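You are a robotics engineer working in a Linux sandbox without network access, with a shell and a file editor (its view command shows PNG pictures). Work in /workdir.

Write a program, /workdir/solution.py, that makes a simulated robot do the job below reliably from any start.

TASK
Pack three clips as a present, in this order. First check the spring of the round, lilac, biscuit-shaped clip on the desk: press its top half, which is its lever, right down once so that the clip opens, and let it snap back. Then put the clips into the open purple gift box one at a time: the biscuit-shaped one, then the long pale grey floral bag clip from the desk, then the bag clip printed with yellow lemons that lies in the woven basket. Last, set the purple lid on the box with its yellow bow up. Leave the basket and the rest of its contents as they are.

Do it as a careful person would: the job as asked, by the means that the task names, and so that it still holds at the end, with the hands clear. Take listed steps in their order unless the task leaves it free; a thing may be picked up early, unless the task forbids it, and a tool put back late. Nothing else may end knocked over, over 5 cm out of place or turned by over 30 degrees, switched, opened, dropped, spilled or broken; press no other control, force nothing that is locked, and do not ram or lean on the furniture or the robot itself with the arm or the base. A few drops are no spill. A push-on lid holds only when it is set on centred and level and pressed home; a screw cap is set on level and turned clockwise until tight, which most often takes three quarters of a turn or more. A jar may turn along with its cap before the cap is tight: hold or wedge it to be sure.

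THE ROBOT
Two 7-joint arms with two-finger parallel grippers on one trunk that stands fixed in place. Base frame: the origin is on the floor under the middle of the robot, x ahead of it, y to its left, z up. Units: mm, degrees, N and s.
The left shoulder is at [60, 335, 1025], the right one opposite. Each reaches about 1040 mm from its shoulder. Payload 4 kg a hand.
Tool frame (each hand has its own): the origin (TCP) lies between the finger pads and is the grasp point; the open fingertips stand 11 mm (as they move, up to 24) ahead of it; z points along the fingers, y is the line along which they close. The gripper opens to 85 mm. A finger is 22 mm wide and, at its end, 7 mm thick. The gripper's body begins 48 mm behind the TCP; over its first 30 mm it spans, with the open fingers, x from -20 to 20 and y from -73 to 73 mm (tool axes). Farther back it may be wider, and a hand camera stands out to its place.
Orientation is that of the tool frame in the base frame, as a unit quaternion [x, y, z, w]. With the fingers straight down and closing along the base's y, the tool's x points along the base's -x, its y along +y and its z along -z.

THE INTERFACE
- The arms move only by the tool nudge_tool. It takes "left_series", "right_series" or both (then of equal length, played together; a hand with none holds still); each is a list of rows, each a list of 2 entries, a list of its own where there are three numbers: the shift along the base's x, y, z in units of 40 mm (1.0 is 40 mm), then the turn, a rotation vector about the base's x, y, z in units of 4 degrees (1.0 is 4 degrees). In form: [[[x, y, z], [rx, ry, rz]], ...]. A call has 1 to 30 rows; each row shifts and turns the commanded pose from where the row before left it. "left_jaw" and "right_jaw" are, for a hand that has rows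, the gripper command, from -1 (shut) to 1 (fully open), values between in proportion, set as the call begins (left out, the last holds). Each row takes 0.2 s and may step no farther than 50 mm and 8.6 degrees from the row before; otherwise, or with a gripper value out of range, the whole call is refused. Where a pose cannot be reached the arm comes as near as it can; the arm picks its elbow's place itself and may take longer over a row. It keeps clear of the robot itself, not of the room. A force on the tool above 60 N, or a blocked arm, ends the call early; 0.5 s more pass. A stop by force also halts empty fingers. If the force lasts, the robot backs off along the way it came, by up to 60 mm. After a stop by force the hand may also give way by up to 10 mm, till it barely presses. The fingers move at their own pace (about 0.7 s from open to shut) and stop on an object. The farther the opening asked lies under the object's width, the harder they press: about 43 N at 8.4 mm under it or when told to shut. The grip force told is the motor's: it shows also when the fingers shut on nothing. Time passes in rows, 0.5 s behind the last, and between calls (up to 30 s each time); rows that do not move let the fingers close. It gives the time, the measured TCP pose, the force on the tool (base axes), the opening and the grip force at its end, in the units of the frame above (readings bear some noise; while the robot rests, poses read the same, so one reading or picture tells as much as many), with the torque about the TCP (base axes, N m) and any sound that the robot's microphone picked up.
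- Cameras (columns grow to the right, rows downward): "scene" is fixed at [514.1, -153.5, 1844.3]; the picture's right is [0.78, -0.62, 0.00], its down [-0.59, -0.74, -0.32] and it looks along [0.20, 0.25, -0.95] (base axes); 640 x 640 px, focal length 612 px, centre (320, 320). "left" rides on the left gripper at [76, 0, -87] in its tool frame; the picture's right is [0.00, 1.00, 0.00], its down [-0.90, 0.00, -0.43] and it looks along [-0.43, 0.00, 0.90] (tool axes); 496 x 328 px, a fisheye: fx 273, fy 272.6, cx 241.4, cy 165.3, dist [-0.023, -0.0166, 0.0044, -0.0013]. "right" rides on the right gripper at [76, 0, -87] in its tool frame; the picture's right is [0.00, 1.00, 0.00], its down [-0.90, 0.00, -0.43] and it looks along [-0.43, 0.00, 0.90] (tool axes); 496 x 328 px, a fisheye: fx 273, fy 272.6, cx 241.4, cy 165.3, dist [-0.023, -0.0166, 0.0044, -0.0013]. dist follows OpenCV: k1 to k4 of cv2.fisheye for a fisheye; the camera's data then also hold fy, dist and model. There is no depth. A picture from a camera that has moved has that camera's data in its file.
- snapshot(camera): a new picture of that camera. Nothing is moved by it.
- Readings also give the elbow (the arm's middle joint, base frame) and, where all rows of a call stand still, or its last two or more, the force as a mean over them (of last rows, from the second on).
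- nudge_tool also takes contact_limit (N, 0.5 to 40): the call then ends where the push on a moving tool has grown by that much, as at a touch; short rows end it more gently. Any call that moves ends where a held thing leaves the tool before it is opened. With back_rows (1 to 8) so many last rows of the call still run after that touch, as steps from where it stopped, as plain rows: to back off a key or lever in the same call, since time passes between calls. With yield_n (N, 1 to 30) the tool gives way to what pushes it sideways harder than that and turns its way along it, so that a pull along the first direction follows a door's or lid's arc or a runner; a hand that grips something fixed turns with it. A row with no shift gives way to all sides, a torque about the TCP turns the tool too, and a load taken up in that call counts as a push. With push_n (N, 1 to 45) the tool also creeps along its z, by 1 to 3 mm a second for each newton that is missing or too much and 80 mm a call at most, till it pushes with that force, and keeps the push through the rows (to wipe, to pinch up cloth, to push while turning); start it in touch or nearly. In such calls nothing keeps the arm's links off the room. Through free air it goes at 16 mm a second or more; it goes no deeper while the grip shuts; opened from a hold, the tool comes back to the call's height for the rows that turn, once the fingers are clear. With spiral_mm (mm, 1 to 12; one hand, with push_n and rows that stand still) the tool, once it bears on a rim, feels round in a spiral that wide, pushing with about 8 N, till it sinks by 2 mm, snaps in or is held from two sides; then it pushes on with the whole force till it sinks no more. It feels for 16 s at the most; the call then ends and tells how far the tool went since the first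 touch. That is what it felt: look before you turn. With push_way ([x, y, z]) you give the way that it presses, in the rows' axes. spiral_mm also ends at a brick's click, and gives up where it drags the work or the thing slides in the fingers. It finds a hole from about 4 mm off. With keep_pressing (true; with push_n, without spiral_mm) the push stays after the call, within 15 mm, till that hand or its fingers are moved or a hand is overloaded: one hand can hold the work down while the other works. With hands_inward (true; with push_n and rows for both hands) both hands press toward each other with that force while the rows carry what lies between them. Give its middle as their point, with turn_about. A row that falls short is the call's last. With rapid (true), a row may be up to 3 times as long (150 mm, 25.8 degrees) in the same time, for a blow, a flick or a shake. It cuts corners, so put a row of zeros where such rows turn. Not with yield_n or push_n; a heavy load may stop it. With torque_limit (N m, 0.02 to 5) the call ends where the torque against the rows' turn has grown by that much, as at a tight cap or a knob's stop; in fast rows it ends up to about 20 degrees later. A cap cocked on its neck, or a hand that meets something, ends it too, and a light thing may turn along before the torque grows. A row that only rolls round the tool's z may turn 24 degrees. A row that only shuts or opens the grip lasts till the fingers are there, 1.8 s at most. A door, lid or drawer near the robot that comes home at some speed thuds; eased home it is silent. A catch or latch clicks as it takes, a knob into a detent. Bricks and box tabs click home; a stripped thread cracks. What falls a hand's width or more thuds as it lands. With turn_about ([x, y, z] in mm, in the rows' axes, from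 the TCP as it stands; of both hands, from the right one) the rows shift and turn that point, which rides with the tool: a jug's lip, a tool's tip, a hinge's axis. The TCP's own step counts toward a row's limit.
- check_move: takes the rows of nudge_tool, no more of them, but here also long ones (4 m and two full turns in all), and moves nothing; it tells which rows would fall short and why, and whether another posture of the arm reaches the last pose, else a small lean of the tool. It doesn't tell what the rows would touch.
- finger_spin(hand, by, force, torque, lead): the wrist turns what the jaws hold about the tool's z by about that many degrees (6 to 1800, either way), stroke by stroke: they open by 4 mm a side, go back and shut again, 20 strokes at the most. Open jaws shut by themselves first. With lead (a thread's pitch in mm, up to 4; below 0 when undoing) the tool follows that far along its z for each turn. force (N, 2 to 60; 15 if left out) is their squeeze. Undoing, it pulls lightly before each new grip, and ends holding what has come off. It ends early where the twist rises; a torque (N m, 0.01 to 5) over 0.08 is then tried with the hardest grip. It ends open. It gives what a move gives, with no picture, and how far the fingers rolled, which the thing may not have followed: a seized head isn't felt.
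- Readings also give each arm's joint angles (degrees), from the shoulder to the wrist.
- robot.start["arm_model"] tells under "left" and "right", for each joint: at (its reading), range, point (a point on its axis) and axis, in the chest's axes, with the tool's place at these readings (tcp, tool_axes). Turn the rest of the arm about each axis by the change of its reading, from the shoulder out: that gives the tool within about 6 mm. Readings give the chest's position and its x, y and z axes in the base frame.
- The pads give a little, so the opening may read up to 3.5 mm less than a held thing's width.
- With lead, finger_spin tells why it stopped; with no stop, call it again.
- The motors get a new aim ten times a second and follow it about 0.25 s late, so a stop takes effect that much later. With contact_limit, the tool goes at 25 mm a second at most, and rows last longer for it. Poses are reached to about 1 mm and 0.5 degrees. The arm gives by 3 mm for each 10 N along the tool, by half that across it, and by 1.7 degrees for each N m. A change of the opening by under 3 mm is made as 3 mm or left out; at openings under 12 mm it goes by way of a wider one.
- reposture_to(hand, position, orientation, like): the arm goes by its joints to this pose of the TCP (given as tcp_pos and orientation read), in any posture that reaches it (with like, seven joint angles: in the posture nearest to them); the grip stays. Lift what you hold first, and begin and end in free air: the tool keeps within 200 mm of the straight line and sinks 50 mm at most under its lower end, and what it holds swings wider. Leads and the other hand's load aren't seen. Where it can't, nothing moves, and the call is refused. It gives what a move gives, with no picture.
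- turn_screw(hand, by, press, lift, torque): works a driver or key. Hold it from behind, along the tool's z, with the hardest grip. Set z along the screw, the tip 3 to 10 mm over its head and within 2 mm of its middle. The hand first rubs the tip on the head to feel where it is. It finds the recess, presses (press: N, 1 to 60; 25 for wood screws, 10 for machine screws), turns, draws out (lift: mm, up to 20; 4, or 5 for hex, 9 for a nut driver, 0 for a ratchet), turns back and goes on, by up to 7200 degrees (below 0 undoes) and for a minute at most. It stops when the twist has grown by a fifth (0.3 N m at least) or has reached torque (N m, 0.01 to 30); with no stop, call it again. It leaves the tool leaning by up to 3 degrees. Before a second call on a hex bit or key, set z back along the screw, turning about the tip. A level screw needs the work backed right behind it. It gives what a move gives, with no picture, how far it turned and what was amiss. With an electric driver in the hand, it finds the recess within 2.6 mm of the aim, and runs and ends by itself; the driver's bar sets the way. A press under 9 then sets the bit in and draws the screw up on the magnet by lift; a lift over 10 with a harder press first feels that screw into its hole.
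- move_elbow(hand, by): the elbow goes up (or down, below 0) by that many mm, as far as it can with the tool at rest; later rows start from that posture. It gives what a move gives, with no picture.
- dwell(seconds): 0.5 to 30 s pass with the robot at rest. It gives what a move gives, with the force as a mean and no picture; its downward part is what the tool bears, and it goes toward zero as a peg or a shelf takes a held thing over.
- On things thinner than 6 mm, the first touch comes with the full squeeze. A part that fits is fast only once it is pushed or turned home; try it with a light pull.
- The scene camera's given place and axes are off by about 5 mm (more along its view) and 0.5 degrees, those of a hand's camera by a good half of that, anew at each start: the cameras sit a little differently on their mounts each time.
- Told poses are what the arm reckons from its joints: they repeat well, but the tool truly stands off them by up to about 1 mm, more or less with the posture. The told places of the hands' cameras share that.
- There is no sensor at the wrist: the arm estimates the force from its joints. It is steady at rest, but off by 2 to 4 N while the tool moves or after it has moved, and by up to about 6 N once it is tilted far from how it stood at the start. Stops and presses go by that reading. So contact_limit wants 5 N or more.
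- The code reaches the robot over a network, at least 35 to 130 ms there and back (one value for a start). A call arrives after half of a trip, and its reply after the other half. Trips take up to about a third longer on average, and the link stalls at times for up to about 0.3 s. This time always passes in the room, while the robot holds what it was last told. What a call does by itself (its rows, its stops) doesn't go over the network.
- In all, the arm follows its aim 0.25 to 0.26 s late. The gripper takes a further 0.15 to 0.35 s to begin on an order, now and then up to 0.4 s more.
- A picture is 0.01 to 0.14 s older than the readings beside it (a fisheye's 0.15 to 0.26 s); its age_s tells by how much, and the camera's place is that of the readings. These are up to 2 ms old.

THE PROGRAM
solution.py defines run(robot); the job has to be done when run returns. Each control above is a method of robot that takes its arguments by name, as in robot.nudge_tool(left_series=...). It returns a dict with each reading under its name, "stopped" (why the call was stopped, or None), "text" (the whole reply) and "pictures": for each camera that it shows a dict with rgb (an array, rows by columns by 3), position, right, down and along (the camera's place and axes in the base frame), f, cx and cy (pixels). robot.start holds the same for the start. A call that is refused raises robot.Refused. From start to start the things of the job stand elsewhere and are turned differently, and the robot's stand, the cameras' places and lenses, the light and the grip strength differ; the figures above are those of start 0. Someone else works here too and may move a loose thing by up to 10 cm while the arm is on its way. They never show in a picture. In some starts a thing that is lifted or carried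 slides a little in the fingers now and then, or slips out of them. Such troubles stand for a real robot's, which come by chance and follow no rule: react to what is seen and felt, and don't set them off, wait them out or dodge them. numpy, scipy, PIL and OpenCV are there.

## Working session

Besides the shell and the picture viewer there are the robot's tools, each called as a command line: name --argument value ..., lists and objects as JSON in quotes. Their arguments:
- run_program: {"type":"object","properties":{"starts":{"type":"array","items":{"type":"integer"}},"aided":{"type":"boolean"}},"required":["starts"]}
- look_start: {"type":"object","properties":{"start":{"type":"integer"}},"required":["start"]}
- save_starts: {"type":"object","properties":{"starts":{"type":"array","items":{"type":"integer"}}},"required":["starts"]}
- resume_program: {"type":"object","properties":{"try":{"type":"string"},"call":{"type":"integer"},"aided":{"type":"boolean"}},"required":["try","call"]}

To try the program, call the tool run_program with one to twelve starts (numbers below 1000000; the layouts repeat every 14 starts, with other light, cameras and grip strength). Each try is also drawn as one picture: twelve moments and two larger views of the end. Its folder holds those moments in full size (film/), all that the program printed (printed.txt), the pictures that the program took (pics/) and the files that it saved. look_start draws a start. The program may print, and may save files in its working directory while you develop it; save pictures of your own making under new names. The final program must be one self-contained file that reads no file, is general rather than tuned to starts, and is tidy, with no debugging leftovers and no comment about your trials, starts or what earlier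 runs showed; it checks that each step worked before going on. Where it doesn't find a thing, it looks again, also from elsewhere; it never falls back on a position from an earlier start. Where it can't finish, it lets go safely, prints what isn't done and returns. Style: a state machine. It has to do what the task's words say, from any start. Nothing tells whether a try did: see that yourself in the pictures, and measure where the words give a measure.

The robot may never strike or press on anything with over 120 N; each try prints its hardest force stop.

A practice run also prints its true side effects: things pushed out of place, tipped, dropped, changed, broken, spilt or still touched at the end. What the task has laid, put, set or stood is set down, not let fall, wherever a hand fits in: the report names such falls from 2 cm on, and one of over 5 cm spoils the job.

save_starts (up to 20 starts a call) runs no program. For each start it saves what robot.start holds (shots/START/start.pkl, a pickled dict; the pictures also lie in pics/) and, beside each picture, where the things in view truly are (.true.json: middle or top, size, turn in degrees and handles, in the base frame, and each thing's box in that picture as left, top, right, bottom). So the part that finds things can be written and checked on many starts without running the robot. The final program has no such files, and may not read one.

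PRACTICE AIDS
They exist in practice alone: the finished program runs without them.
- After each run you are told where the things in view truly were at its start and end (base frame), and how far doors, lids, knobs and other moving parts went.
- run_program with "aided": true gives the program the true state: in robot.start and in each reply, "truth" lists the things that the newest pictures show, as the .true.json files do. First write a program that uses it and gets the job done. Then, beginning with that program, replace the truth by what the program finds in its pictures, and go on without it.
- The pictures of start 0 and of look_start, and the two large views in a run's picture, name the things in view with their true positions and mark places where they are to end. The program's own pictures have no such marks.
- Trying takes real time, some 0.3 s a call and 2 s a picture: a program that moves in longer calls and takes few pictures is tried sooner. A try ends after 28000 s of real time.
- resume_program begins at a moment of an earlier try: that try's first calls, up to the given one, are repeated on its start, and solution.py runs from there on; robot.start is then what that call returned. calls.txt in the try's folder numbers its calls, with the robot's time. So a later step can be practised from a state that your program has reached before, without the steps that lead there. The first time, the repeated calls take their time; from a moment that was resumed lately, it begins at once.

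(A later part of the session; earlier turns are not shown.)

```bash
cd /workdir && cat src/d_arms.py src/e_vision.py
```

```text
# ---------------------------------------------------------------- motion

class Setback(Exception):
    """A step did not go as planned, and may be tried again."""
    weight = 1


class GraveSetback(Setback):
    """A setback that is worth only a few more tries."""
    weight = 5


class Arms:
    """Moves the two hands along paths that stay in reach, and keeps their latest readings."""

    def __init__(self, robot):
        self.robot = robot
        self.reading = robot.start
        self.working = HANDS[0]

    def pose(self, hand):
        axes = Rotation.from_quat(self.reading[hand + '_orientation']).as_matrix()
        return Pose(np.array(self.reading[hand + '_tcp_pos'], float), axes)

    def gap(self, hand):
        return float(self.reading[hand + '_finger_gap'])

    def squeezes(self, hand):
        return self.reading[hand + '_grasp_force'] > 5

    def heard_something(self):
        return 'heard:' in self.reading['text']

    def upward_force(self, hand):
        return float(self.reading[hand + '_contact_force'][2])

    def path(self, hand, goals):
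        """Poses a row apart through the goals; the wrist never turns through its limit."""
        start = self.pose(hand)
        joint = self.reading[hand + '_joint angles'][6] * (-1 if hand == 'left' else 1)

        def coordinates(pose, near):
            heading, lean = split_lean(pose.axes)
            radial = bearing(pose.at - SHOULDER[hand])
            return np.r_[pose.at, lean, radial + near + wrap(heading - radial - near)]

        poses, here = [start], coordinates(start, joint)
        for goal in goals:
            there = coordinates(goal, 0)
            count = math.ceil(max(np.linalg.norm((there - here)[:3]) / ROW_MM,
                                  np.linalg.norm((there - here)[3:]) / ROW_DEGREES, 1))
            for point in np.linspace(here, there, count + 1)[1:]:
                axes = turn(point[3:6]) @ tool_axes(point[6])
                poses.append(lean_into_reach(hand, Pose(point[:3], axes)))
            here = there
        return poses

    @staticmethod
    def rows(poses):
        rows = []
        for before, after in zip(poses, poses[1:]):
            shift, swing = after.at - before.at, rotation_vector(after.axes @ before.axes.T)
            count = math.ceil(max(np.linalg.norm(shift) / 49, np.linalg.norm(swing) / 8.5, 1))
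            rows += [[(shift / count / 40).tolist(), (swing / count / 4).tolist()]] * count
        return rows

    def send(self, series, gaps=None, rest=1, **options):
        """Plays rows for one or both hands; gives the reason if the robot ended them early."""
        still = [[0.0] * 3, [0.0] * 3]
        length = max(map(len, series.values())) + rest
        series = {hand: rows + [still] * (length - len(rows)) for hand, rows in series.items()}
        for hand, gap in (gaps or {}).items():
            options[hand + '_jaw'] = float(np.clip(2 * gap / FULL_GAP - 1, -1, 1))
        for first in range(0, length, ROWS_PER_CALL):
            part = {hand + '_series': rows[first:first + ROWS_PER_CALL]
                    for hand, rows in series.items()}
            self.reading = self.robot.nudge_tool(**part, **options)
            if self.reading['stopped']:
                return str(self.reading['stopped'])
        return None

    def move(self, hand, *goals, gap=None):
        """Goes through free air."""
        poses = self.path(hand, goals)
        stop = self.send({hand: self.rows(poses)}, None if gap is None else {hand: gap})
        if stop and 'left the tool' in stop:
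            raise Setback(f'what the {hand} hand held has slipped out')
        if stop:
            raise GraveSetback(f'the {hand} hand was stopped: {stop}')
        if np.linalg.norm(self.pose(hand).at - poses[-1].at) > 3:
            self.send({hand: self.rows([self.pose(hand), poses[-1]])})
        if np.linalg.norm(self.pose(hand).at - poses[-1].at) > 8:
            raise Setback(f'the {hand} hand fell short')

    def waypoints(self, hand, goal, height):
        """Straight up, across above all things, and straight down to the goal."""
        start = self.pose(hand)
        points = [start.at_height(height)] if start.at[2] < height - 3 else []
        if goal.at[2] < height - 3:
            points.append(goal.at_height(height))
        return points + [goal]

    def travel(self, hand, goal, gap=None, height=TRAVEL_Z):
        self.move(hand, *self.waypoints(hand, goal, height), gap=gap)

    def rise(self, hand, height=TRAVEL_Z):
        if self.pose(hand).at[2] < height - 3:
            self.move(hand, self.pose(hand).at_height(height))

    def feel_to(self, hand, goal, limit=TOUCH):
        """Goes slowly until the goal or a touch; gives the height that is left."""
        stop = self.send({hand: self.rows(self.path(hand, [goal]))}, contact_limit=limit)
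        left = float(self.pose(hand).at[2] - goal.at[2])
        return left, stop

    def shift(self, hand, by, rest=1, **options):
        """Moves the aim by a vector, also while the hand bears on something."""
        start = self.pose(hand)
        return self.send({hand: self.rows([start, start.shifted(by)])}, rest=rest, **options)

    def drag(self, hand, by):
        """Slides slowly by a vector while bearing down lightly."""
        start, count = self.pose(hand), math.ceil(np.linalg.norm(by) / 5)
        poses = [start.shifted(by * share) for share in np.linspace(0, 1, count + 1)]
        self.send({hand: self.rows(poses)}, push_n=TOUCH, push_way=(-UP).tolist())

    def settle(self, hand, goal, tolerance=0.8, tries=4):
        """Trims the pose in free air until it is read at the goal."""
        for _ in range(tries):
            now = self.pose(hand)
            off = np.linalg.norm(rotation_vector(goal.axes @ now.axes.T))
            if np.linalg.norm(now.at - goal.at) < tolerance and off < tolerance * 0.6:
                return
            self.send({hand: self.rows([now, goal])})

    def set_gap(self, hand, gap):
        self.send({hand: []}, {hand: gap}, rest=6)

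    def let_go(self, hand):
        """Opens just enough to be free of a thing, and rises clear of it."""
        self.set_gap(hand, self.gap(hand) + 9)
        self.move(hand, self.pose(hand).shifted(UP * NEAR))
        self.rise(hand)

    def park(self, *hands):
        """Takes empty hands out of each other's way and out of the scene camera's view."""
        series = {}
        for hand in hands:
            place = Pose(PARKING[hand], tool_axes(0.0))
            if np.linalg.norm(self.pose(hand).at - place.at) > 20:
                series[hand] = self.rows(self.path(hand, self.waypoints(hand, place, TRAVEL_Z)))
        if series and self.send(series):
            raise GraveSetback('a hand was stopped on the way back')
        for hand in hands:
            self.straighten(hand)

    def call(self, hand):
        """Gives the desk to one hand."""
        self.park(OTHER[hand])
        self.working = hand

    def straighten(self, hand):
        """Gives a parked arm its usual posture, far from the ends of its joints."""
        if np.abs(np.subtract(self.reading[hand + '_joint angles'], PARKED_JOINTS)).max() > 45:
            try:
                self.reading = self.robot.reposture_to(
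                    hand=hand, position=self.reading[hand + '_tcp_pos'],
                    orientation=self.reading[hand + '_orientation'], like=PARKED_JOINTS)
            except self.robot.Refused as refusal:
                print(f'The {hand} arm keeps its posture: {refusal}')


# ---------------------------------------------------------------- vision

# Cues weigh the relative steps of red, green and blue across an edge, inside against outside.
LIGHT = np.array([1.0, 1.0, 1.0]) / 3
PURPLE = np.array([0.3, -1.0, 0.7])
COOL = np.array([-1.0, 0.55, 0.45])
YELLOW = np.array([0.5, 0.5, -1.0])
DARK_LEVEL, BURNT_OUT = 10.0, 248.0


@dataclass(eq=False)
class Edge:
    """A line on a thing, in the thing's frame, with the colour step that shows it."""
    points: np.ndarray
    normals: np.ndarray
    cue: np.ndarray
    facing: int = 0     # seen only while its side faces the camera (1) or is turned away (-1)
    glare: float = 0    # how much a step to a brighter inside counts in place of the cue


def polyline(corners, step, cue, height, facing=0, glare=0):
    """An edge through corners that run anticlockwise round the inside."""
    corners = np.asarray(corners, float)
    along = np.r_[0, np.cumsum(np.linalg.norm(np.diff(corners, axis=0), axis=1))]
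    marks = np.linspace(0, along[-1], round(along[-1] / step) + 1)
    ends = np.c_[np.interp(marks, along, corners[:, 0]), np.interp(marks, along, corners[:, 1])]
    middles, runs = (ends[1:] + ends[:-1]) / 2, np.diff(ends, axis=0)
    points = np.c_[middles, height(middles[:, 0]) if callable(height) else [height] * len(runs)]
    return Edge(points, direction(bearing(runs) - 90), cue, facing, glare)


def lines(segments, *style):
    parts = [polyline(segment, *style) for segment in segments]
    return replace(parts[0], points=np.vstack([part.points for part in parts]),
                   normals=np.vstack([part.normals for part in parts]))


def square(half, corner):
    side = np.array([(half, corner - half, 0), (half, half - corner, 0)])
    return [(side @ turn_z(angle).T)[:, :2] for angle in (0, 90, 180, 270)]


def circle(radius):
    return radius * direction(np.arange(0, 361, 5.0))[:, :2]


def mirrored(half):
    """A closed outline from its half on the +y side, given from -x to +x."""
    return np.vstack([half[::-1], half[1:] * [1, -1]])


def bag_clip(outline_cue, hole_cue):
    hole = np.array([(8, 0), (10.5, 3), (16, 5.4), (21, 6.5), (25, 5), (27.3, 2.5), (28, 0)])
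    return [polyline(mirrored(CLIP_SIDE), 3, outline_cue, lambda x: clip_top(GREY, x) - 2),
            polyline(mirrored(hole), 3, hole_cue, lambda x: clip_top(GREY, x) - 3)]


def standing_clip():
    """The outer and the inner flanks of a bag clip's two plates, seen edge on."""
    flanks = (([(-37.5, 0), (-37, 3.3), (36, 11)], 5), ([(-5, 0), (-5, 3.4), (36, 7.7)], -5))
    return [polyline(mirrored(np.array(half)), 3, gain * LIGHT, lambda x: clip_top(STANDING, x))
            for half, gain in flanks]


RIBBON = [[(side * RIBBON_HALF, side * near), (side * RIBBON_HALF, side * far)]
          for side in (1, -1) for near, far in ((-63, -16), (16, 63))]
LEMON_SPOTS = [(-32.5, -1), (-29, -4), (-29, 8.5), (-22.5, -11), (-19, 11.5), (-14.5, 4),
               (-14.5, -5), (-8, 0), (-5.5, 10), (-4, -2.5), (2, -10.5), (4, 13), (8.5, -14),
               (22, -14), (29, -12), (35.5, 1.5)]
BASKET_FRONT = np.array([basket_radius(angle) * direction(angle) for angle in range(70, 300, 5)])
EDGES = {
    BOX: [lines(square(BOX_HALF - 1.5, 4), 4, 0.6 * LIGHT - 12 * PURPLE, BOX_HEIGHT),
          lines(square(BOX_HALF + 0.7, 4), 4, 12 * PURPLE, BOX_HEIGHT, -1)],
    LID: [lines(square(68.5, 8), 4, 9 * PURPLE, LID_HEIGHT - 1, -1, 2),
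          lines(RIBBON, 4, -7 * PURPLE, LID_HEIGHT),
          lines(square(LID_HALF, 8), 4, 9 * PURPLE, 0.5, 1)],
    BISCUIT: [polyline(circle(21.2), 2.5, 2.5 * LIGHT + 4 * PURPLE,
                       lambda x: clip_top(BISCUIT, x) - 1)],
    GREY: bag_clip(3 * LIGHT + 4 * COOL, -3 * LIGHT),
    LEMON: bag_clip(8 * COOL, -3 * LIGHT) + [lines([circle(2.4) + spot for spot in LEMON_SPOTS], 2.5,
                                                   3 * YELLOW, lambda x: clip_top(LEMON, x) - 1)],
    STANDING: standing_clip(),
    LEVER: [polyline(circle(21.0), 2, 2.5 * LIGHT + 2 * PURPLE, 0.0)],
    BASKET: [polyline(BASKET_FRONT[:, :2], 8, -6 * COOL + LIGHT, BASKET_RIM - 9)],
}
# On a coarse map, the thin purple line round the box's mouth shows by its inner flank alone.
COARSE_EDGES = {**EDGES, BOX: [lines(square(BOX_HALF - 3.4, 4), 4, -25 * PURPLE, BOX_HEIGHT)]}
SYMMETRY = {BOX: 90, LID: 180}
MAP_CELL = {BOX: 2.5, LID: 3.0, BASKET: 6.0, BISCUIT: 1.5, GREY: 1.5, LEMON: 1.5, STANDING: 1.0}
MOUNT_ERROR = (2.2, 2.2, 5.5, 0.22, 0.22, 0.25)


def blur(image, sigma):
    return cv2.GaussianBlur(image.astype(np.float32), (0, 0), sigma)


class Mount:
    """What is known about how far a camera sits off its told place."""

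    def __init__(self):
        self.offset = np.zeros(6)
        self.information = np.diag(1 / np.square(MOUNT_ERROR))


class View:
    """A picture with its camera."""

    def __init__(self, picture, mount):
        axes = np.column_stack([picture['right'], picture['down'], picture['along']])
        self.told = Pose(np.array(picture['position'], float), Rotation.from_matrix(axes).as_matrix())
        self.mount = mount
        self.focal = np.array([picture['f'], picture.get('fy', picture['f'])], float)
        self.centre = np.array([picture['cx'], picture['cy']], float)
        self.lens = picture['dist'] if picture.get('model') == 'fisheye' else None
        self.rgb = blur(picture['rgb'], 0.6) + DARK_LEVEL
        self.free = np.zeros(self.rgb.shape[:2], np.uint8)
        self.free[3:-3, 3:-3] = 1

    @property
    def camera(self):
        return self.told.nudged(self.mount.offset)

    def project(self, points, camera=None):
        local = (camera or self.camera).local(points)
        if self.lens is None:
            return self.centre + self.focal * local[..., :2] / np.maximum(local[..., 2:], 1)
        radius = np.linalg.norm(local[..., :2], axis=-1, keepdims=True) + 1e-9
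        angle = np.minimum(np.arctan2(radius, local[..., 2:]), 1.4)
        bent = angle * np.polyval([*self.lens[::-1], 1], angle ** 2)
        return self.centre + self.focal * local[..., :2] * bent / radius

    def sample(self, image, pixels):
        flat = pixels.reshape(len(pixels), -1, 2).astype(np.float32)
        values = cv2.remap(image, flat[..., 0], flat[..., 1], cv2.INTER_LINEAR,
                           borderMode=cv2.BORDER_CONSTANT if image is self.free
                           else cv2.BORDER_REPLICATE)
        return values.reshape(pixels.shape[:-1] + image.shape[2:])

    def hide(self, points, margin=4):
        """Leaves out what lies behind the hull of the points."""
        hull = cv2.convexHull(np.round(self.project(points)).astype(np.int32))
        cv2.fillConvexPoly(self.free, hull, 0)
        cv2.polylines(self.free, [hull], True, 0, 2 * margin)

    def hide_fingers(self, tool, gap):
        half, tip = gap / 2, fingertip(gap)
        pad = [(FINGER_HALF, y, z) for y in (half, half + FINGER_THICK) for z in (tip, tip - 38)]
        back = [(7, half + FINGER_THICK + 7, tip - 20), (7, half + 25, tip - 40), (7, half, tip - 40)]
        link = [(19, half - 3, tip - 40), (19, half + 22, tip - 38), (19, 8, -82), (19, 40, -82)]
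        crank = [(14, half + 10, tip - 38), (14, half + 30, tip - 42),
                 (14, 66 + gap * 0.1, -62 - gap * 0.3), (14, 40, -90)]
        for part in (pad, pad[2:] + back, link, crank):
            for side in (1, -1):
                corners = np.array(part, float) * [1, side, 1]
                self.hide(tool.apply(np.vstack([corners, corners * [-1, 1, 1]])))


@dataclass(eq=False)
class Sighting:
    shape: str
    pose: Pose
    score: float    # how clearly the edges show, up to 1
    seen: float     # the share of the edges that was in view

    @property
    def clarity(self):
        return self.score * min(1.0, self.seen / 0.6)


def trace(view, camera, edges, pose, reach):
    """Finds each visible edge point in the picture, within `reach` pixels along its normal."""
    points = pose.apply(np.vstack([edge.points for edge in edges]))
    normals = np.vstack([edge.normals for edge in edges]) @ pose.axes.T
    counts = [len(edge.points) for edge in edges]
    cues = np.repeat([edge.cue for edge in edges], counts, axis=0)
    facing, glare = np.repeat([(edge.facing, edge.glare) for edge in edges], counts, axis=0).T
    toward = camera.at - points
    turned = (toward * normals).sum(1) / np.linalg.norm(toward, axis=1)
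    shown = (facing == 0) | (facing * turned > 0.02)
    pixels = view.project(points, camera)
    slopes = np.stack([view.project(points + step, camera) - pixels for step in np.eye(3)], -1)
    tangent = np.einsum('nij,nj->ni', slopes, np.cross(pose.axes[:, 2], normals))
    tangent /= np.linalg.norm(tangent, axis=1, keepdims=True) + 1e-9
    across = tangent[:, ::-1] * [1, -1]
    across *= np.sign(np.einsum('ni,nij,nj->n', across, slopes, normals))[:, None]
    offsets = np.arange(-reach - 2, reach + 2.1, 0.5)
    spots = pixels[:, None] + offsets[:, None] * across[:, None]
    profile = sum(view.sample(view.rgb, spots + side * tangent[:, None]) for side in (-1, 0, 1))
    steps = (profile[:, :-6] - profile[:, 6:]) / profile.mean(1, keepdims=True)
    response = np.maximum(np.einsum('ntc,nc->nt', steps, cues), steps @ LIGHT * glare[:, None])
    response *= view.sample(view.free, spots[:, 3:-3])
    offsets, index = offsets[3:-3], np.arange(len(points))
    peak = 1 + np.argmax((response * (1 - 0.4 * (offsets / reach) ** 2))[:, 1:-1], axis=1)
    before, top, after = (response[index, peak + k] for k in (-1, 0, 1))
    fraction = np.clip((after - before) / np.maximum(2 * top - before - after, 1e-6) / 2, -1, 1)
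    burnt = profile[:, 2 * reach:2 * reach + 9].min((1, 2)) / 3 > BURNT_OUT + DARK_LEVEL
    usable = shown & ~burnt & (view.sample(view.free, pixels[:, None])[:, 0] > 0)
    strength = np.tanh(np.maximum(top, 0))
    gradient = np.einsum('ni,nij->nj', across, slopes)
    found = (points, gradient, offsets[peak] + fraction / 2, strength)
    return [values[usable] for values in found], usable.sum() / max(shown.sum(), 1)


def leverage(frame, points, gradient):
    """How the edge points move in the picture as a frame is nudged."""
    torque = np.cross(points - frame.at, gradient) * math.pi / 180
    return np.hstack([gradient @ frame.axes, torque @ frame.axes])


# How far a pose may leave its first guess: x, y and z, then the turns about them.
LYING = (30, 30, 0.3, 0.1, 0.1, 30)
ARM_ERROR = (0.5, 0.5, 0.5, 0.08, 0.08, 0.08)


def fit(name, pose, views, freedom=LYING, reaches=(9, 6, 4, 3, 2, 2), calibrate=False):
    """Moves a thing's edges onto those in the views, and with `calibrate` the camera too."""
    mount = views[0].mount
    prior = np.diag(1 / np.r_[freedom, MOUNT_ERROR, ARM_ERROR * len(views)] ** 2)
    prior[6:12, 6:12] = mount.information
    state = np.zeros((2 + len(views), 6))
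    for reach in reaches:
        moved = pose.nudged(state[0])
        matrix, pull = prior.copy(), -prior @ state.ravel()
        evidence, shares = [], []
        for index, view in enumerate(views):
            camera = view.camera.nudged(state[1] + state[2 + index])
            (points, gradient, miss, strength), share = trace(view, camera, EDGES[name], moved, reach)
            rows = np.zeros((len(points),) + state.shape)
            rows[:, 0] = leverage(moved, points, gradient)
            rows[:, 1] = rows[:, 2 + index] = -leverage(camera, points, gradient)
            rows = rows.reshape(len(points), state.size)
            weight = strength ** 2 / (1 + (miss / (0.4 * reach)) ** 2)
            matrix += rows.T @ (rows * weight[:, None])
            pull += rows.T @ (weight * miss)
            evidence += list(strength * np.exp(-(miss / 1.5) ** 2 / 2))
            shares.append(share)
        state += np.linalg.solve(matrix, pull).reshape(state.shape)
    sighting = Sighting(name, pose.nudged(state[0]), float(np.mean(evidence or [0])), max(shares))
    if calibrate and sighting.score > 0.5:
        mount.offset = mount.offset + state[1]
        mount.information = np.linalg.inv(np.linalg.inv(matrix)[6:12, 6:12])
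    return sighting


def edge_map(view, edge, xs, ys, floor):
    """An edge's cue as a field of saturating gradients, seen from straight above."""
    plane = np.stack(np.broadcast_arrays(xs, ys[:, None], floor + edge.points[:, 2].mean()), -1)
    pixels = view.project(plane)
    pixels_per_cell = np.median(np.linalg.norm(np.diff(pixels, axis=0), axis=-1))
    rgb = blur(view.sample(blur(view.rgb, 0.4 * pixels_per_cell), pixels), 0.9)
    level = blur(rgb, 2.0)
    field = np.stack([(np.gradient(rgb, axis=axis) / level) @ (-3 * edge.cue) for axis in (1, 0)], -1)
    size = np.linalg.norm(field, axis=-1, keepdims=True)
    return (field * view.sample(view.free, pixels)[..., None] / (size + 0.5)).astype(np.float32)


def search(name, view, area, floor=DESK_Z, count=5):
    """The level poses within an area at which a thing's edges match best."""
    cell, edges = MAP_CELL[name], [edge for edge in COARSE_EDGES[name] if edge.facing <= 0]
    radius = max(np.linalg.norm(edge.points[:, :2], axis=1).max() for edge in edges)
    rim = math.ceil(radius / cell) + 1
    xs, ys = (np.arange(low - rim * cell, high + (rim + 1) * cell, cell) for low, high in area)
    field = np.dstack([edge_map(view, edge, xs, ys, floor) for edge in edges])
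    yaws = [0] if name in (BISCUIT, BASKET) else np.arange(0, SYMMETRY.get(name, 360), 360 / rim / 2)
    best = np.full((len(ys) - 2 * rim, len(xs) - 2 * rim), -1, np.float32)
    best_yaw = np.zeros_like(best)
    for yaw in yaws:
        axes, kernel = turn_z(float(yaw)), np.zeros((2 * rim + 1,) * 2 + (len(edges), 2), np.float32)
        for index, edge in enumerate(edges):
            x, y, _ = np.round(edge.points @ axes.T / cell).astype(int).T + rim
            np.add.at(kernel, (y, x, index), (edge.normals @ axes.T)[:, :2])
        kernel = kernel.reshape(2 * rim + 1, 2 * rim + 1, -1) / sum(len(e.points) for e in edges)
        match = cv2.matchTemplate(field, kernel, cv2.TM_CCORR)
        best_yaw[match > best] = yaw
        best = np.maximum(best, match)
    found = []
    for _ in range(count):
        _, score, _, (x, y) = cv2.minMaxLoc(best)
        if score < 0.1:
            break
        pose = Pose.flat(xs[x + rim], ys[y + rim], floor, best_yaw[y, x])
        found.append(Sighting(name, pose, score, 1))
        cv2.circle(best, (x, y), rim // 2, -1, -1)
    return found


# The clarity from which a sighting is taken for the thing itself.
SURE = {BOX: 0.48, LID: 0.55, BISCUIT: 0.55, GREY: 0.58, LEMON: 0.45, STANDING: 0.68}
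FALLEN = (30, 30, 12, 12, 12, 30)


def find(name, view, guess, span, freedom=LYING):
    """The clearest sighting of a thing at its guessed pose, or else within `span` of it."""
    area = [(middle - span, middle + span) for middle in guess.at[:2]]
    starts = [found.pose for found in search(name, view, area, guess.at[2], 3)]
    if name == BISCUIT:
        starts = [Pose(start.at, guess.axes) for start in starts]
        freedom = freedom[:3] + (0.1, 0.1, 0.1)
    if name == LID:
        starts += [start.nudged([0, 0, 0, 0, 0, 90]) for start in starts]
    reaches = (16, 11, 7, 5, 4, 3, 2, 2) if name in (BOX, LID) else (5, 4, 3, 2, 2)
    stayed, *moved = [fit(name, start, [view], freedom, reaches) for start in [guess] + starts]
    if name != BISCUIT and is_lookalike(name, view, stayed.pose):
        stayed.score = 0.0
    moved = [sighting for sighting in moved if sighting.clarity > stayed.clarity + 0.08
             and not is_lookalike(name, view, sighting.pose)]
    best = max(moved, key=lambda sighting: sighting.clarity, default=stayed)
    return replace(best, pose=turned_like(best.pose, guess, SYMMETRY.get(name, 360)))


def lever_of(views, biscuit):
    """The biscuit clip's top half as a free disc, and the bearing in which it rises."""
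    start = Pose(biscuit.at + UP * LEVER_RESTING, np.eye(3))
    disc = fit(LEVER, start, views, (5, 5, 1.5, 12, 12, 0.01), (6, 4, 3, 2, 2, 2))
    return disc, float(bearing(-disc.pose.axes[:, 2]))


def lever_stayed_up(before, after, biscuit):
    """Whether two pictures show clearly that the lever's raised end has not come down."""
    discs = [lever_of([view], biscuit)[0] for view in (before, after)]
    slopes = [-math.degrees(disc.pose.axes[:, 2] @ biscuit.axes[:, 0]) for disc in discs]
    return min(disc.clarity for disc in discs) > 0.4 and slopes[0] - slopes[1] < 3


def patch(view, pose, half, height):
    """Points a millimetre apart on a square over a pose, their log colours and if they show."""
    span = np.arange(-half, half + 1.0)
    points = pose.apply(np.stack(np.broadcast_arrays(span, span[:, None], height), -1))
    pixels = view.project(points)
    return points, np.log(view.sample(view.rgb, pixels)), view.sample(view.free, pixels) > 0


def is_lookalike(name, view, pose):
    """Whether the colours inside an outline belong to another thing of the same shape."""
    if name == GREY:
        _, colours, shown = patch(view, pose.nudged([-15, 0, 0, 0, 0, 0]), 11, 10.0)
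        yellow = blur(colours @ YELLOW, 1)[shown]
        return len(yellow) > 200 and np.percentile(yellow, 90) - np.percentile(yellow, 30) > 0.2
    if name == LID:
        _, colours, shown = patch(view, pose, 55, LID_HEIGHT)
        return shown.sum() > 1000 and np.percentile(colours[shown] @ PURPLE, 80) < 0.06
    if name == BOX:
        _, colours, shown = patch(view, pose, 55, BOX_HEIGHT)
        return shown.sum() > 1000 and np.median(colours[shown] @ PURPLE) > 0.1
    if name == BISCUIT:
        _, colours, shown = patch(view, pose, 12, LEVER_RESTING)
        face = colours[shown]
        return (len(face) < 100 or np.std(face @ LIGHT) > 0.2
                or not -0.01 < np.median(face @ PURPLE) < 0.14)
    return False


def shows_in_box(name, view, box):
    """Looks for a clip's own marks on the box's floor: lilac, fine print or yellow spots."""
    points, colours, shown = patch(view, box, 58, 14.0)
    eye = view.camera.at
    at_rim = eye + (points - eye) * (eye[2] - box.at[2] - BOX_HEIGHT) / (eye[2] - points[..., 2:])
    shown &= np.abs(box.local(at_rim)[..., :2]).max(-1) < BOX_INNER - 4
    if shown.mean() < 0.3:
        return False
    purple, yellow, light = blur(colours @ PURPLE, 1.5), colours @ YELLOW, colours @ LIGHT
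    lilac = purple - np.median(purple[shown]) > 0.07
    if name == BISCUIT:
        return np.sum(lilac & shown) > 400
    if name == LEMON:
        return np.sum((blur(yellow, 1) - blur(yellow, 4) > 0.2) & shown) > 40
    dy, dx = np.gradient(blur(light, 1) - blur(light, 2.5))
    xx, yy, xy = blur(dx * dx, 3), blur(dy * dy, 3), blur(dx * dy, 3)
    speckle = np.sqrt(np.maximum((xx + yy) / 2 - np.hypot((xx - yy) / 2, xy), 0))
    return np.percentile(speckle[shown & (blur(lilac, 4) < 0.05)], 96) > 0.015
```

```bash
cd /workdir && cat src/f_eyes.py
```

```text
# ---------------------------------------------------------------- finding things

VIEW_HEIGHT = {BOX: 280.0, LID: 270.0, BISCUIT: 240.0, GREY: 240.0, LEMON: 240.0}
SWEEP = [(x, y) for x in (530, 800) for y in (-480, -240, 0, 240)]
STRAY = 130.0   # how far from its last known place a thing is looked for in a picture


class Eyes:
    """Takes the pictures, and keeps the latest known pose of each thing outside the box."""

    def __init__(self, robot, arms):
        self.robot, self.arms = robot, arms
        self.mounts = {camera: Mount() for camera in HANDS + ('scene',)}
        self.known = {}
        self.shapes = {}        # the shape in which each thing last showed
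        self.fallen = set()     # things that have left a hand, and may lie any way up
        self.doubted = {}       # where each thing last failed to show in a close picture

    def others(self, name):
        return {other: pose for other, pose in self.known.items() if other != name}

    def within(self, name, pose, margin=0.0):
        """Whether a pose is over the basket, the box or the lid."""
        if name not in self.known:
            return False
        local = self.known[name].local(pose.at)
        if name == BASKET:
            return np.linalg.norm(local[:2]) < basket_radius(bearing(local)) + margin
        return np.abs(local[:2]).max() < SIZE[name][0] + margin

    def grounded(self, name, pose):
        """The level pose on whatever lies under it."""
        z = DESK_Z
        if name in CLIPS and self.within(BASKET, pose, -18):
            z += BASKET_FLOOR
        elif name in CLIPS and self.within(LID, pose):
            z += LID_HEIGHT
        elif name == LID and self.within(BOX, pose, LID_HALF):
            z += LID_SEAT
        return pose.level().at_height(z)

    def snap(self, camera, name=None):
        """A picture without the fingers and, when it is of a clip, without the box."""
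        view = View(self.robot.snapshot(camera=camera)['pictures'][camera], self.mounts[camera])
        if camera in HANDS:
            view.hide_fingers(self.arms.pose(camera), self.arms.gap(camera))
        if name in CLIPS and self.within(BOX, self.known[name], 150):
            view.hide(self.known[BOX].apply(block(BOX)))
        return view

    def look(self, hand, eye, target, name=None, swing=None):
        """A picture of a place from an empty hand, or None if the hand cannot take it."""
        tool = plan_view(hand, self.arms.pose(hand), eye, target, self.known, swing)
        if tool is None:
            return None
        self.arms.call(hand)
        self.arms.travel(hand, tool, gap=FULL_GAP)
        return self.snap(hand, name)

    def look_down(self, name, pose, first_hand=None):
        """A picture from straight above, by the given hand or else by the nearer."""
        def effort(hand):
            return (np.linalg.norm(pose.at - SHOULDER[hand]) - 120 * (hand == self.arms.working)
                    - 1000 * (hand == first_hand))

        for hand in sorted(HANDS, key=effort):
            view = self.look(hand, pose.at + UP * VIEW_HEIGHT[name], pose.at, name)
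            if view:
                return view
        return None

    def candidates(self, name, view):
        """Where the scene camera may have a thing, the likeliest first."""
        ranked = []
        for found in search(name, view, BASKET_AREA if name == BASKET else WORK_AREA, count=8):
            sighting = fit(name, found.pose, [view], reaches=(3, 2, 2))
            misplaced = (name not in (BASKET, LEMON) and self.within(BASKET, found.pose)
                         or name not in (BASKET, LID) and self.within(LID, found.pose))
            rank = found.score + sighting.score * sighting.seen - misplaced
            ranked.append((rank, self.grounded(name, sighting.pose)))
        return [pose for _, pose in sorted(ranked, key=lambda entry: -entry[0])]

    def survey(self):
        self.arms.park(*HANDS)
        view = self.snap('scene')
        for name in (BASKET, LID, BOX) + CLIPS:
            for pose in self.candidates(name, view)[:1]:
                self.known[name] = pose

    def hiding_places(self, name):
        """Places that together show the desk, and for a clip also the foot of box and basket."""
        places = [np.array([x, y, DESK_Z]) for x, y in SWEEP]
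        for wall, radius, angles in ((BOX, 110, (0, 90, 180, 270)), (BASKET, 250, (150, 195, 240))):
            if name in CLIPS and wall in self.known:
                places += list(self.known[wall].apply(radius * direction(np.array(angles, float))))
        return [self.grounded(name, Pose.flat(*place, 0)) for place in places]

    def guesses(self, name):
        """Places to look for a thing: where it was, where the scene camera has it, everywhere."""
        last = self.known.get(name)
        if last:
            yield self.grounded(name, last)
        self.arms.park(*HANDS)
        yield from self.candidates(name, self.snap('scene'))[:3]
        yield from sorted(self.hiding_places(name), key=lambda place: place.distance(last or place))

    def margin(self, sighting):
        """How much clearer than needed a sighting is; the basket holds things that deceive."""
        in_clutter = sighting.shape != LEMON and self.within(BASKET, sighting.pose)
        return sighting.clarity - SURE[sighting.shape] - 0.12 * in_clutter

    def recognise(self, name, view, guess):
        """The best sighting of a thing near a guess; a lid by the box may lie on it or lean."""
        if name == LID and self.within(BOX, guess, STRAY):
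            sighting = max((find(LID, view, guess.at_height(DESK_Z + height), STRAY, FALLEN)
                            for height in (0, LID_SEAT / 2, LID_SEAT, BOX_HEIGHT)), key=self.margin)
            if sighting.score and sighting.pose.at[2] < DESK_Z + 10 and sighting.pose.tilt < 4:
                return fit(LID, sighting.pose.level().at_height(DESK_Z), [view])
            return sighting
        shapes = (name,) + (TUMBLED.get(name, ()) if name in self.fallen else ())
        sighting = max((find(shape, view, guess, STRAY) for shape in shapes), key=self.margin)
        return replace(sighting, pose=self.grounded(name, sighting.pose))

    def locate(self, name, first_hand=None):
        """Measures a thing from straight above; gives that picture, or None if it is nowhere."""
        for guess in self.guesses(name):
            for _ in range(3):
                self.known[name] = guess
                view = self.look_down(name, guess, first_hand)
                if not view:
                    break
                sighting = self.recognise(name, view, guess)
                pose, margin = sighting.pose, self.margin(sighting)
                central = pose.distance(guess) < 30 and (name == LID or pose.at[2] == guess.at[2])
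                if central and margin >= 0:
                    self.known[name], self.shapes[name] = pose, sighting.shape
                    return view
                if central or margin < -0.15:
                    break
                guess = self.grounded(name, pose)
        self.known.pop(name, None)
        return None

    def confirm(self, name, view):
        """Trims a thing's known pose by a closer picture; it is a setback if it has left."""
        pose = self.known[name]
        sighting = find(self.shapes[name], view, pose, STRAY)
        if sighting.pose.distance(pose) > 6 and self.margin(sighting) >= -0.1:
            self.known[name] = sighting.pose
            raise Setback(f'the {name} has been moved')
        doubted_before = name in self.doubted and self.doubted[name].distance(pose) < 3
        if sighting.seen > 0.3 and sighting.score < 0.3 and not doubted_before:
            self.doubted[name] = pose
            raise Setback(f'the {name} is no longer where it was')
        if sighting.seen > 0.3 and sighting.score > 0.45 and sighting.pose.distance(pose) <= 6:
            self.known[name] = sighting.pose
        return self.known[name]

    def calibrate(self, hand):
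        """Learns how a hand's camera sits from three pictures of the box's rim."""
        views = []
        for swing, height in ((-80, 190), (0, 150), (80, 190)):
            rim = self.known[BOX].at + UP * BOX_HEIGHT
            view = self.look(hand, rim + UP * height, rim, swing=swing)
            if view:
                views.append(view)
                sighting = self.recognise(BOX, view, self.known[BOX])
                if self.margin(sighting) < 0 or sighting.pose.distance(self.known[BOX]) > 12:
                    raise Setback(f'the {BOX} has been moved')
        if views:
            box = fit(BOX, self.known[BOX], views, reaches=(12, 9, 6, 4, 3, 2, 2, 2), calibrate=True)
            if any(fit(BOX, box.pose, [view]).pose.distance(box.pose) > 2.5 for view in views):
                self.mounts[hand] = Mount()
                raise Setback(f'the pictures of the {BOX} disagree')
            self.known[BOX] = box.pose

    def find_lever(self):
        """Turns the biscuit clip's pose to its lever's raised end; tells whether that shows."""
        hand, biscuit, views = self.arms.working, self.known[BISCUIT], []
        outward = bearing(biscuit.at - SHOULDER[hand])
        for side in (-45, 45, 125, -125, 0, 180):
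            eye = biscuit.at + UP * 185 + 140 * direction(outward + side)
            if sight_cost(eye, biscuit.at, self.others(BISCUIT)) > 0:
                continue
            view = self.look(hand, eye, biscuit.at + UP * LEVER_RESTING, BISCUIT)
            if not view:
                continue
            self.confirm(BISCUIT, view)
            views.append(view)
            disc, tail = lever_of(views, biscuit)
            self.known[BISCUIT] = Pose.flat(*biscuit.at, tail)
            if len(views) > 1 and disc.score > 0.6 and disc.pose.tilt > 3.5:
                return True
        return False

    def looks_into_box(self):
        """Closer pictures of the box's floor, for which light and shade fall differently."""
        box = self.known[BOX]
        for swing in (0, -70, 70):
            view = self.look(self.arms.working, box.at + UP * (BOX_HEIGHT + 135), box.at, swing=swing)
            if view:
                yield view

    def snap_past(self, hand, name, held):
        """A picture without the thing in the hand."""
        view = self.snap(hand)
        view.hide((self.arms.pose(hand) @ held).apply(block(name)))
        return view

    def measure_basket(self, view):
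        """Trims the basket's pose where a picture shows enough of its rim."""
        sighting = fit(BASKET, self.known[BASKET], [view], (15, 15, 0.3, 0.1, 0.1, 3),
                       (30, 20, 14, 9, 6, 4, 4))
        if sighting.seen > 0.25 and sighting.score > 0.25:
            self.known[BASKET] = sighting.pose

    def box_has_left(self, view):
        """Whether the box's rim is missing from a picture that ought to show it."""
        sighting = fit(BOX, self.known[BOX], [view], reaches=(20, 14, 9, 6, 4, 3, 2, 2))
        return sighting.seen > 0.2 and sighting.score < 0.35

    def box_has_stayed(self, views):
        """Looks for the box past a held thing, and follows it if it has been moved."""
        before = self.known[BOX]
        if not views:
            return False
        rough = max((find(BOX, view, before, STRAY) for view in views),
                    key=lambda sighting: sighting.clarity)
        sighting = fit(BOX, rough.pose, views)
        if sighting.score < 0.38 or sighting.seen < 0.2:
            return False
        stayed = sighting.pose.distance(before) < 4 and abs(wrap(sighting.pose.yaw - before.yaw)) < 2.4
        if not stayed:
            self.known[BOX] = sighting.pose
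        return stayed
```

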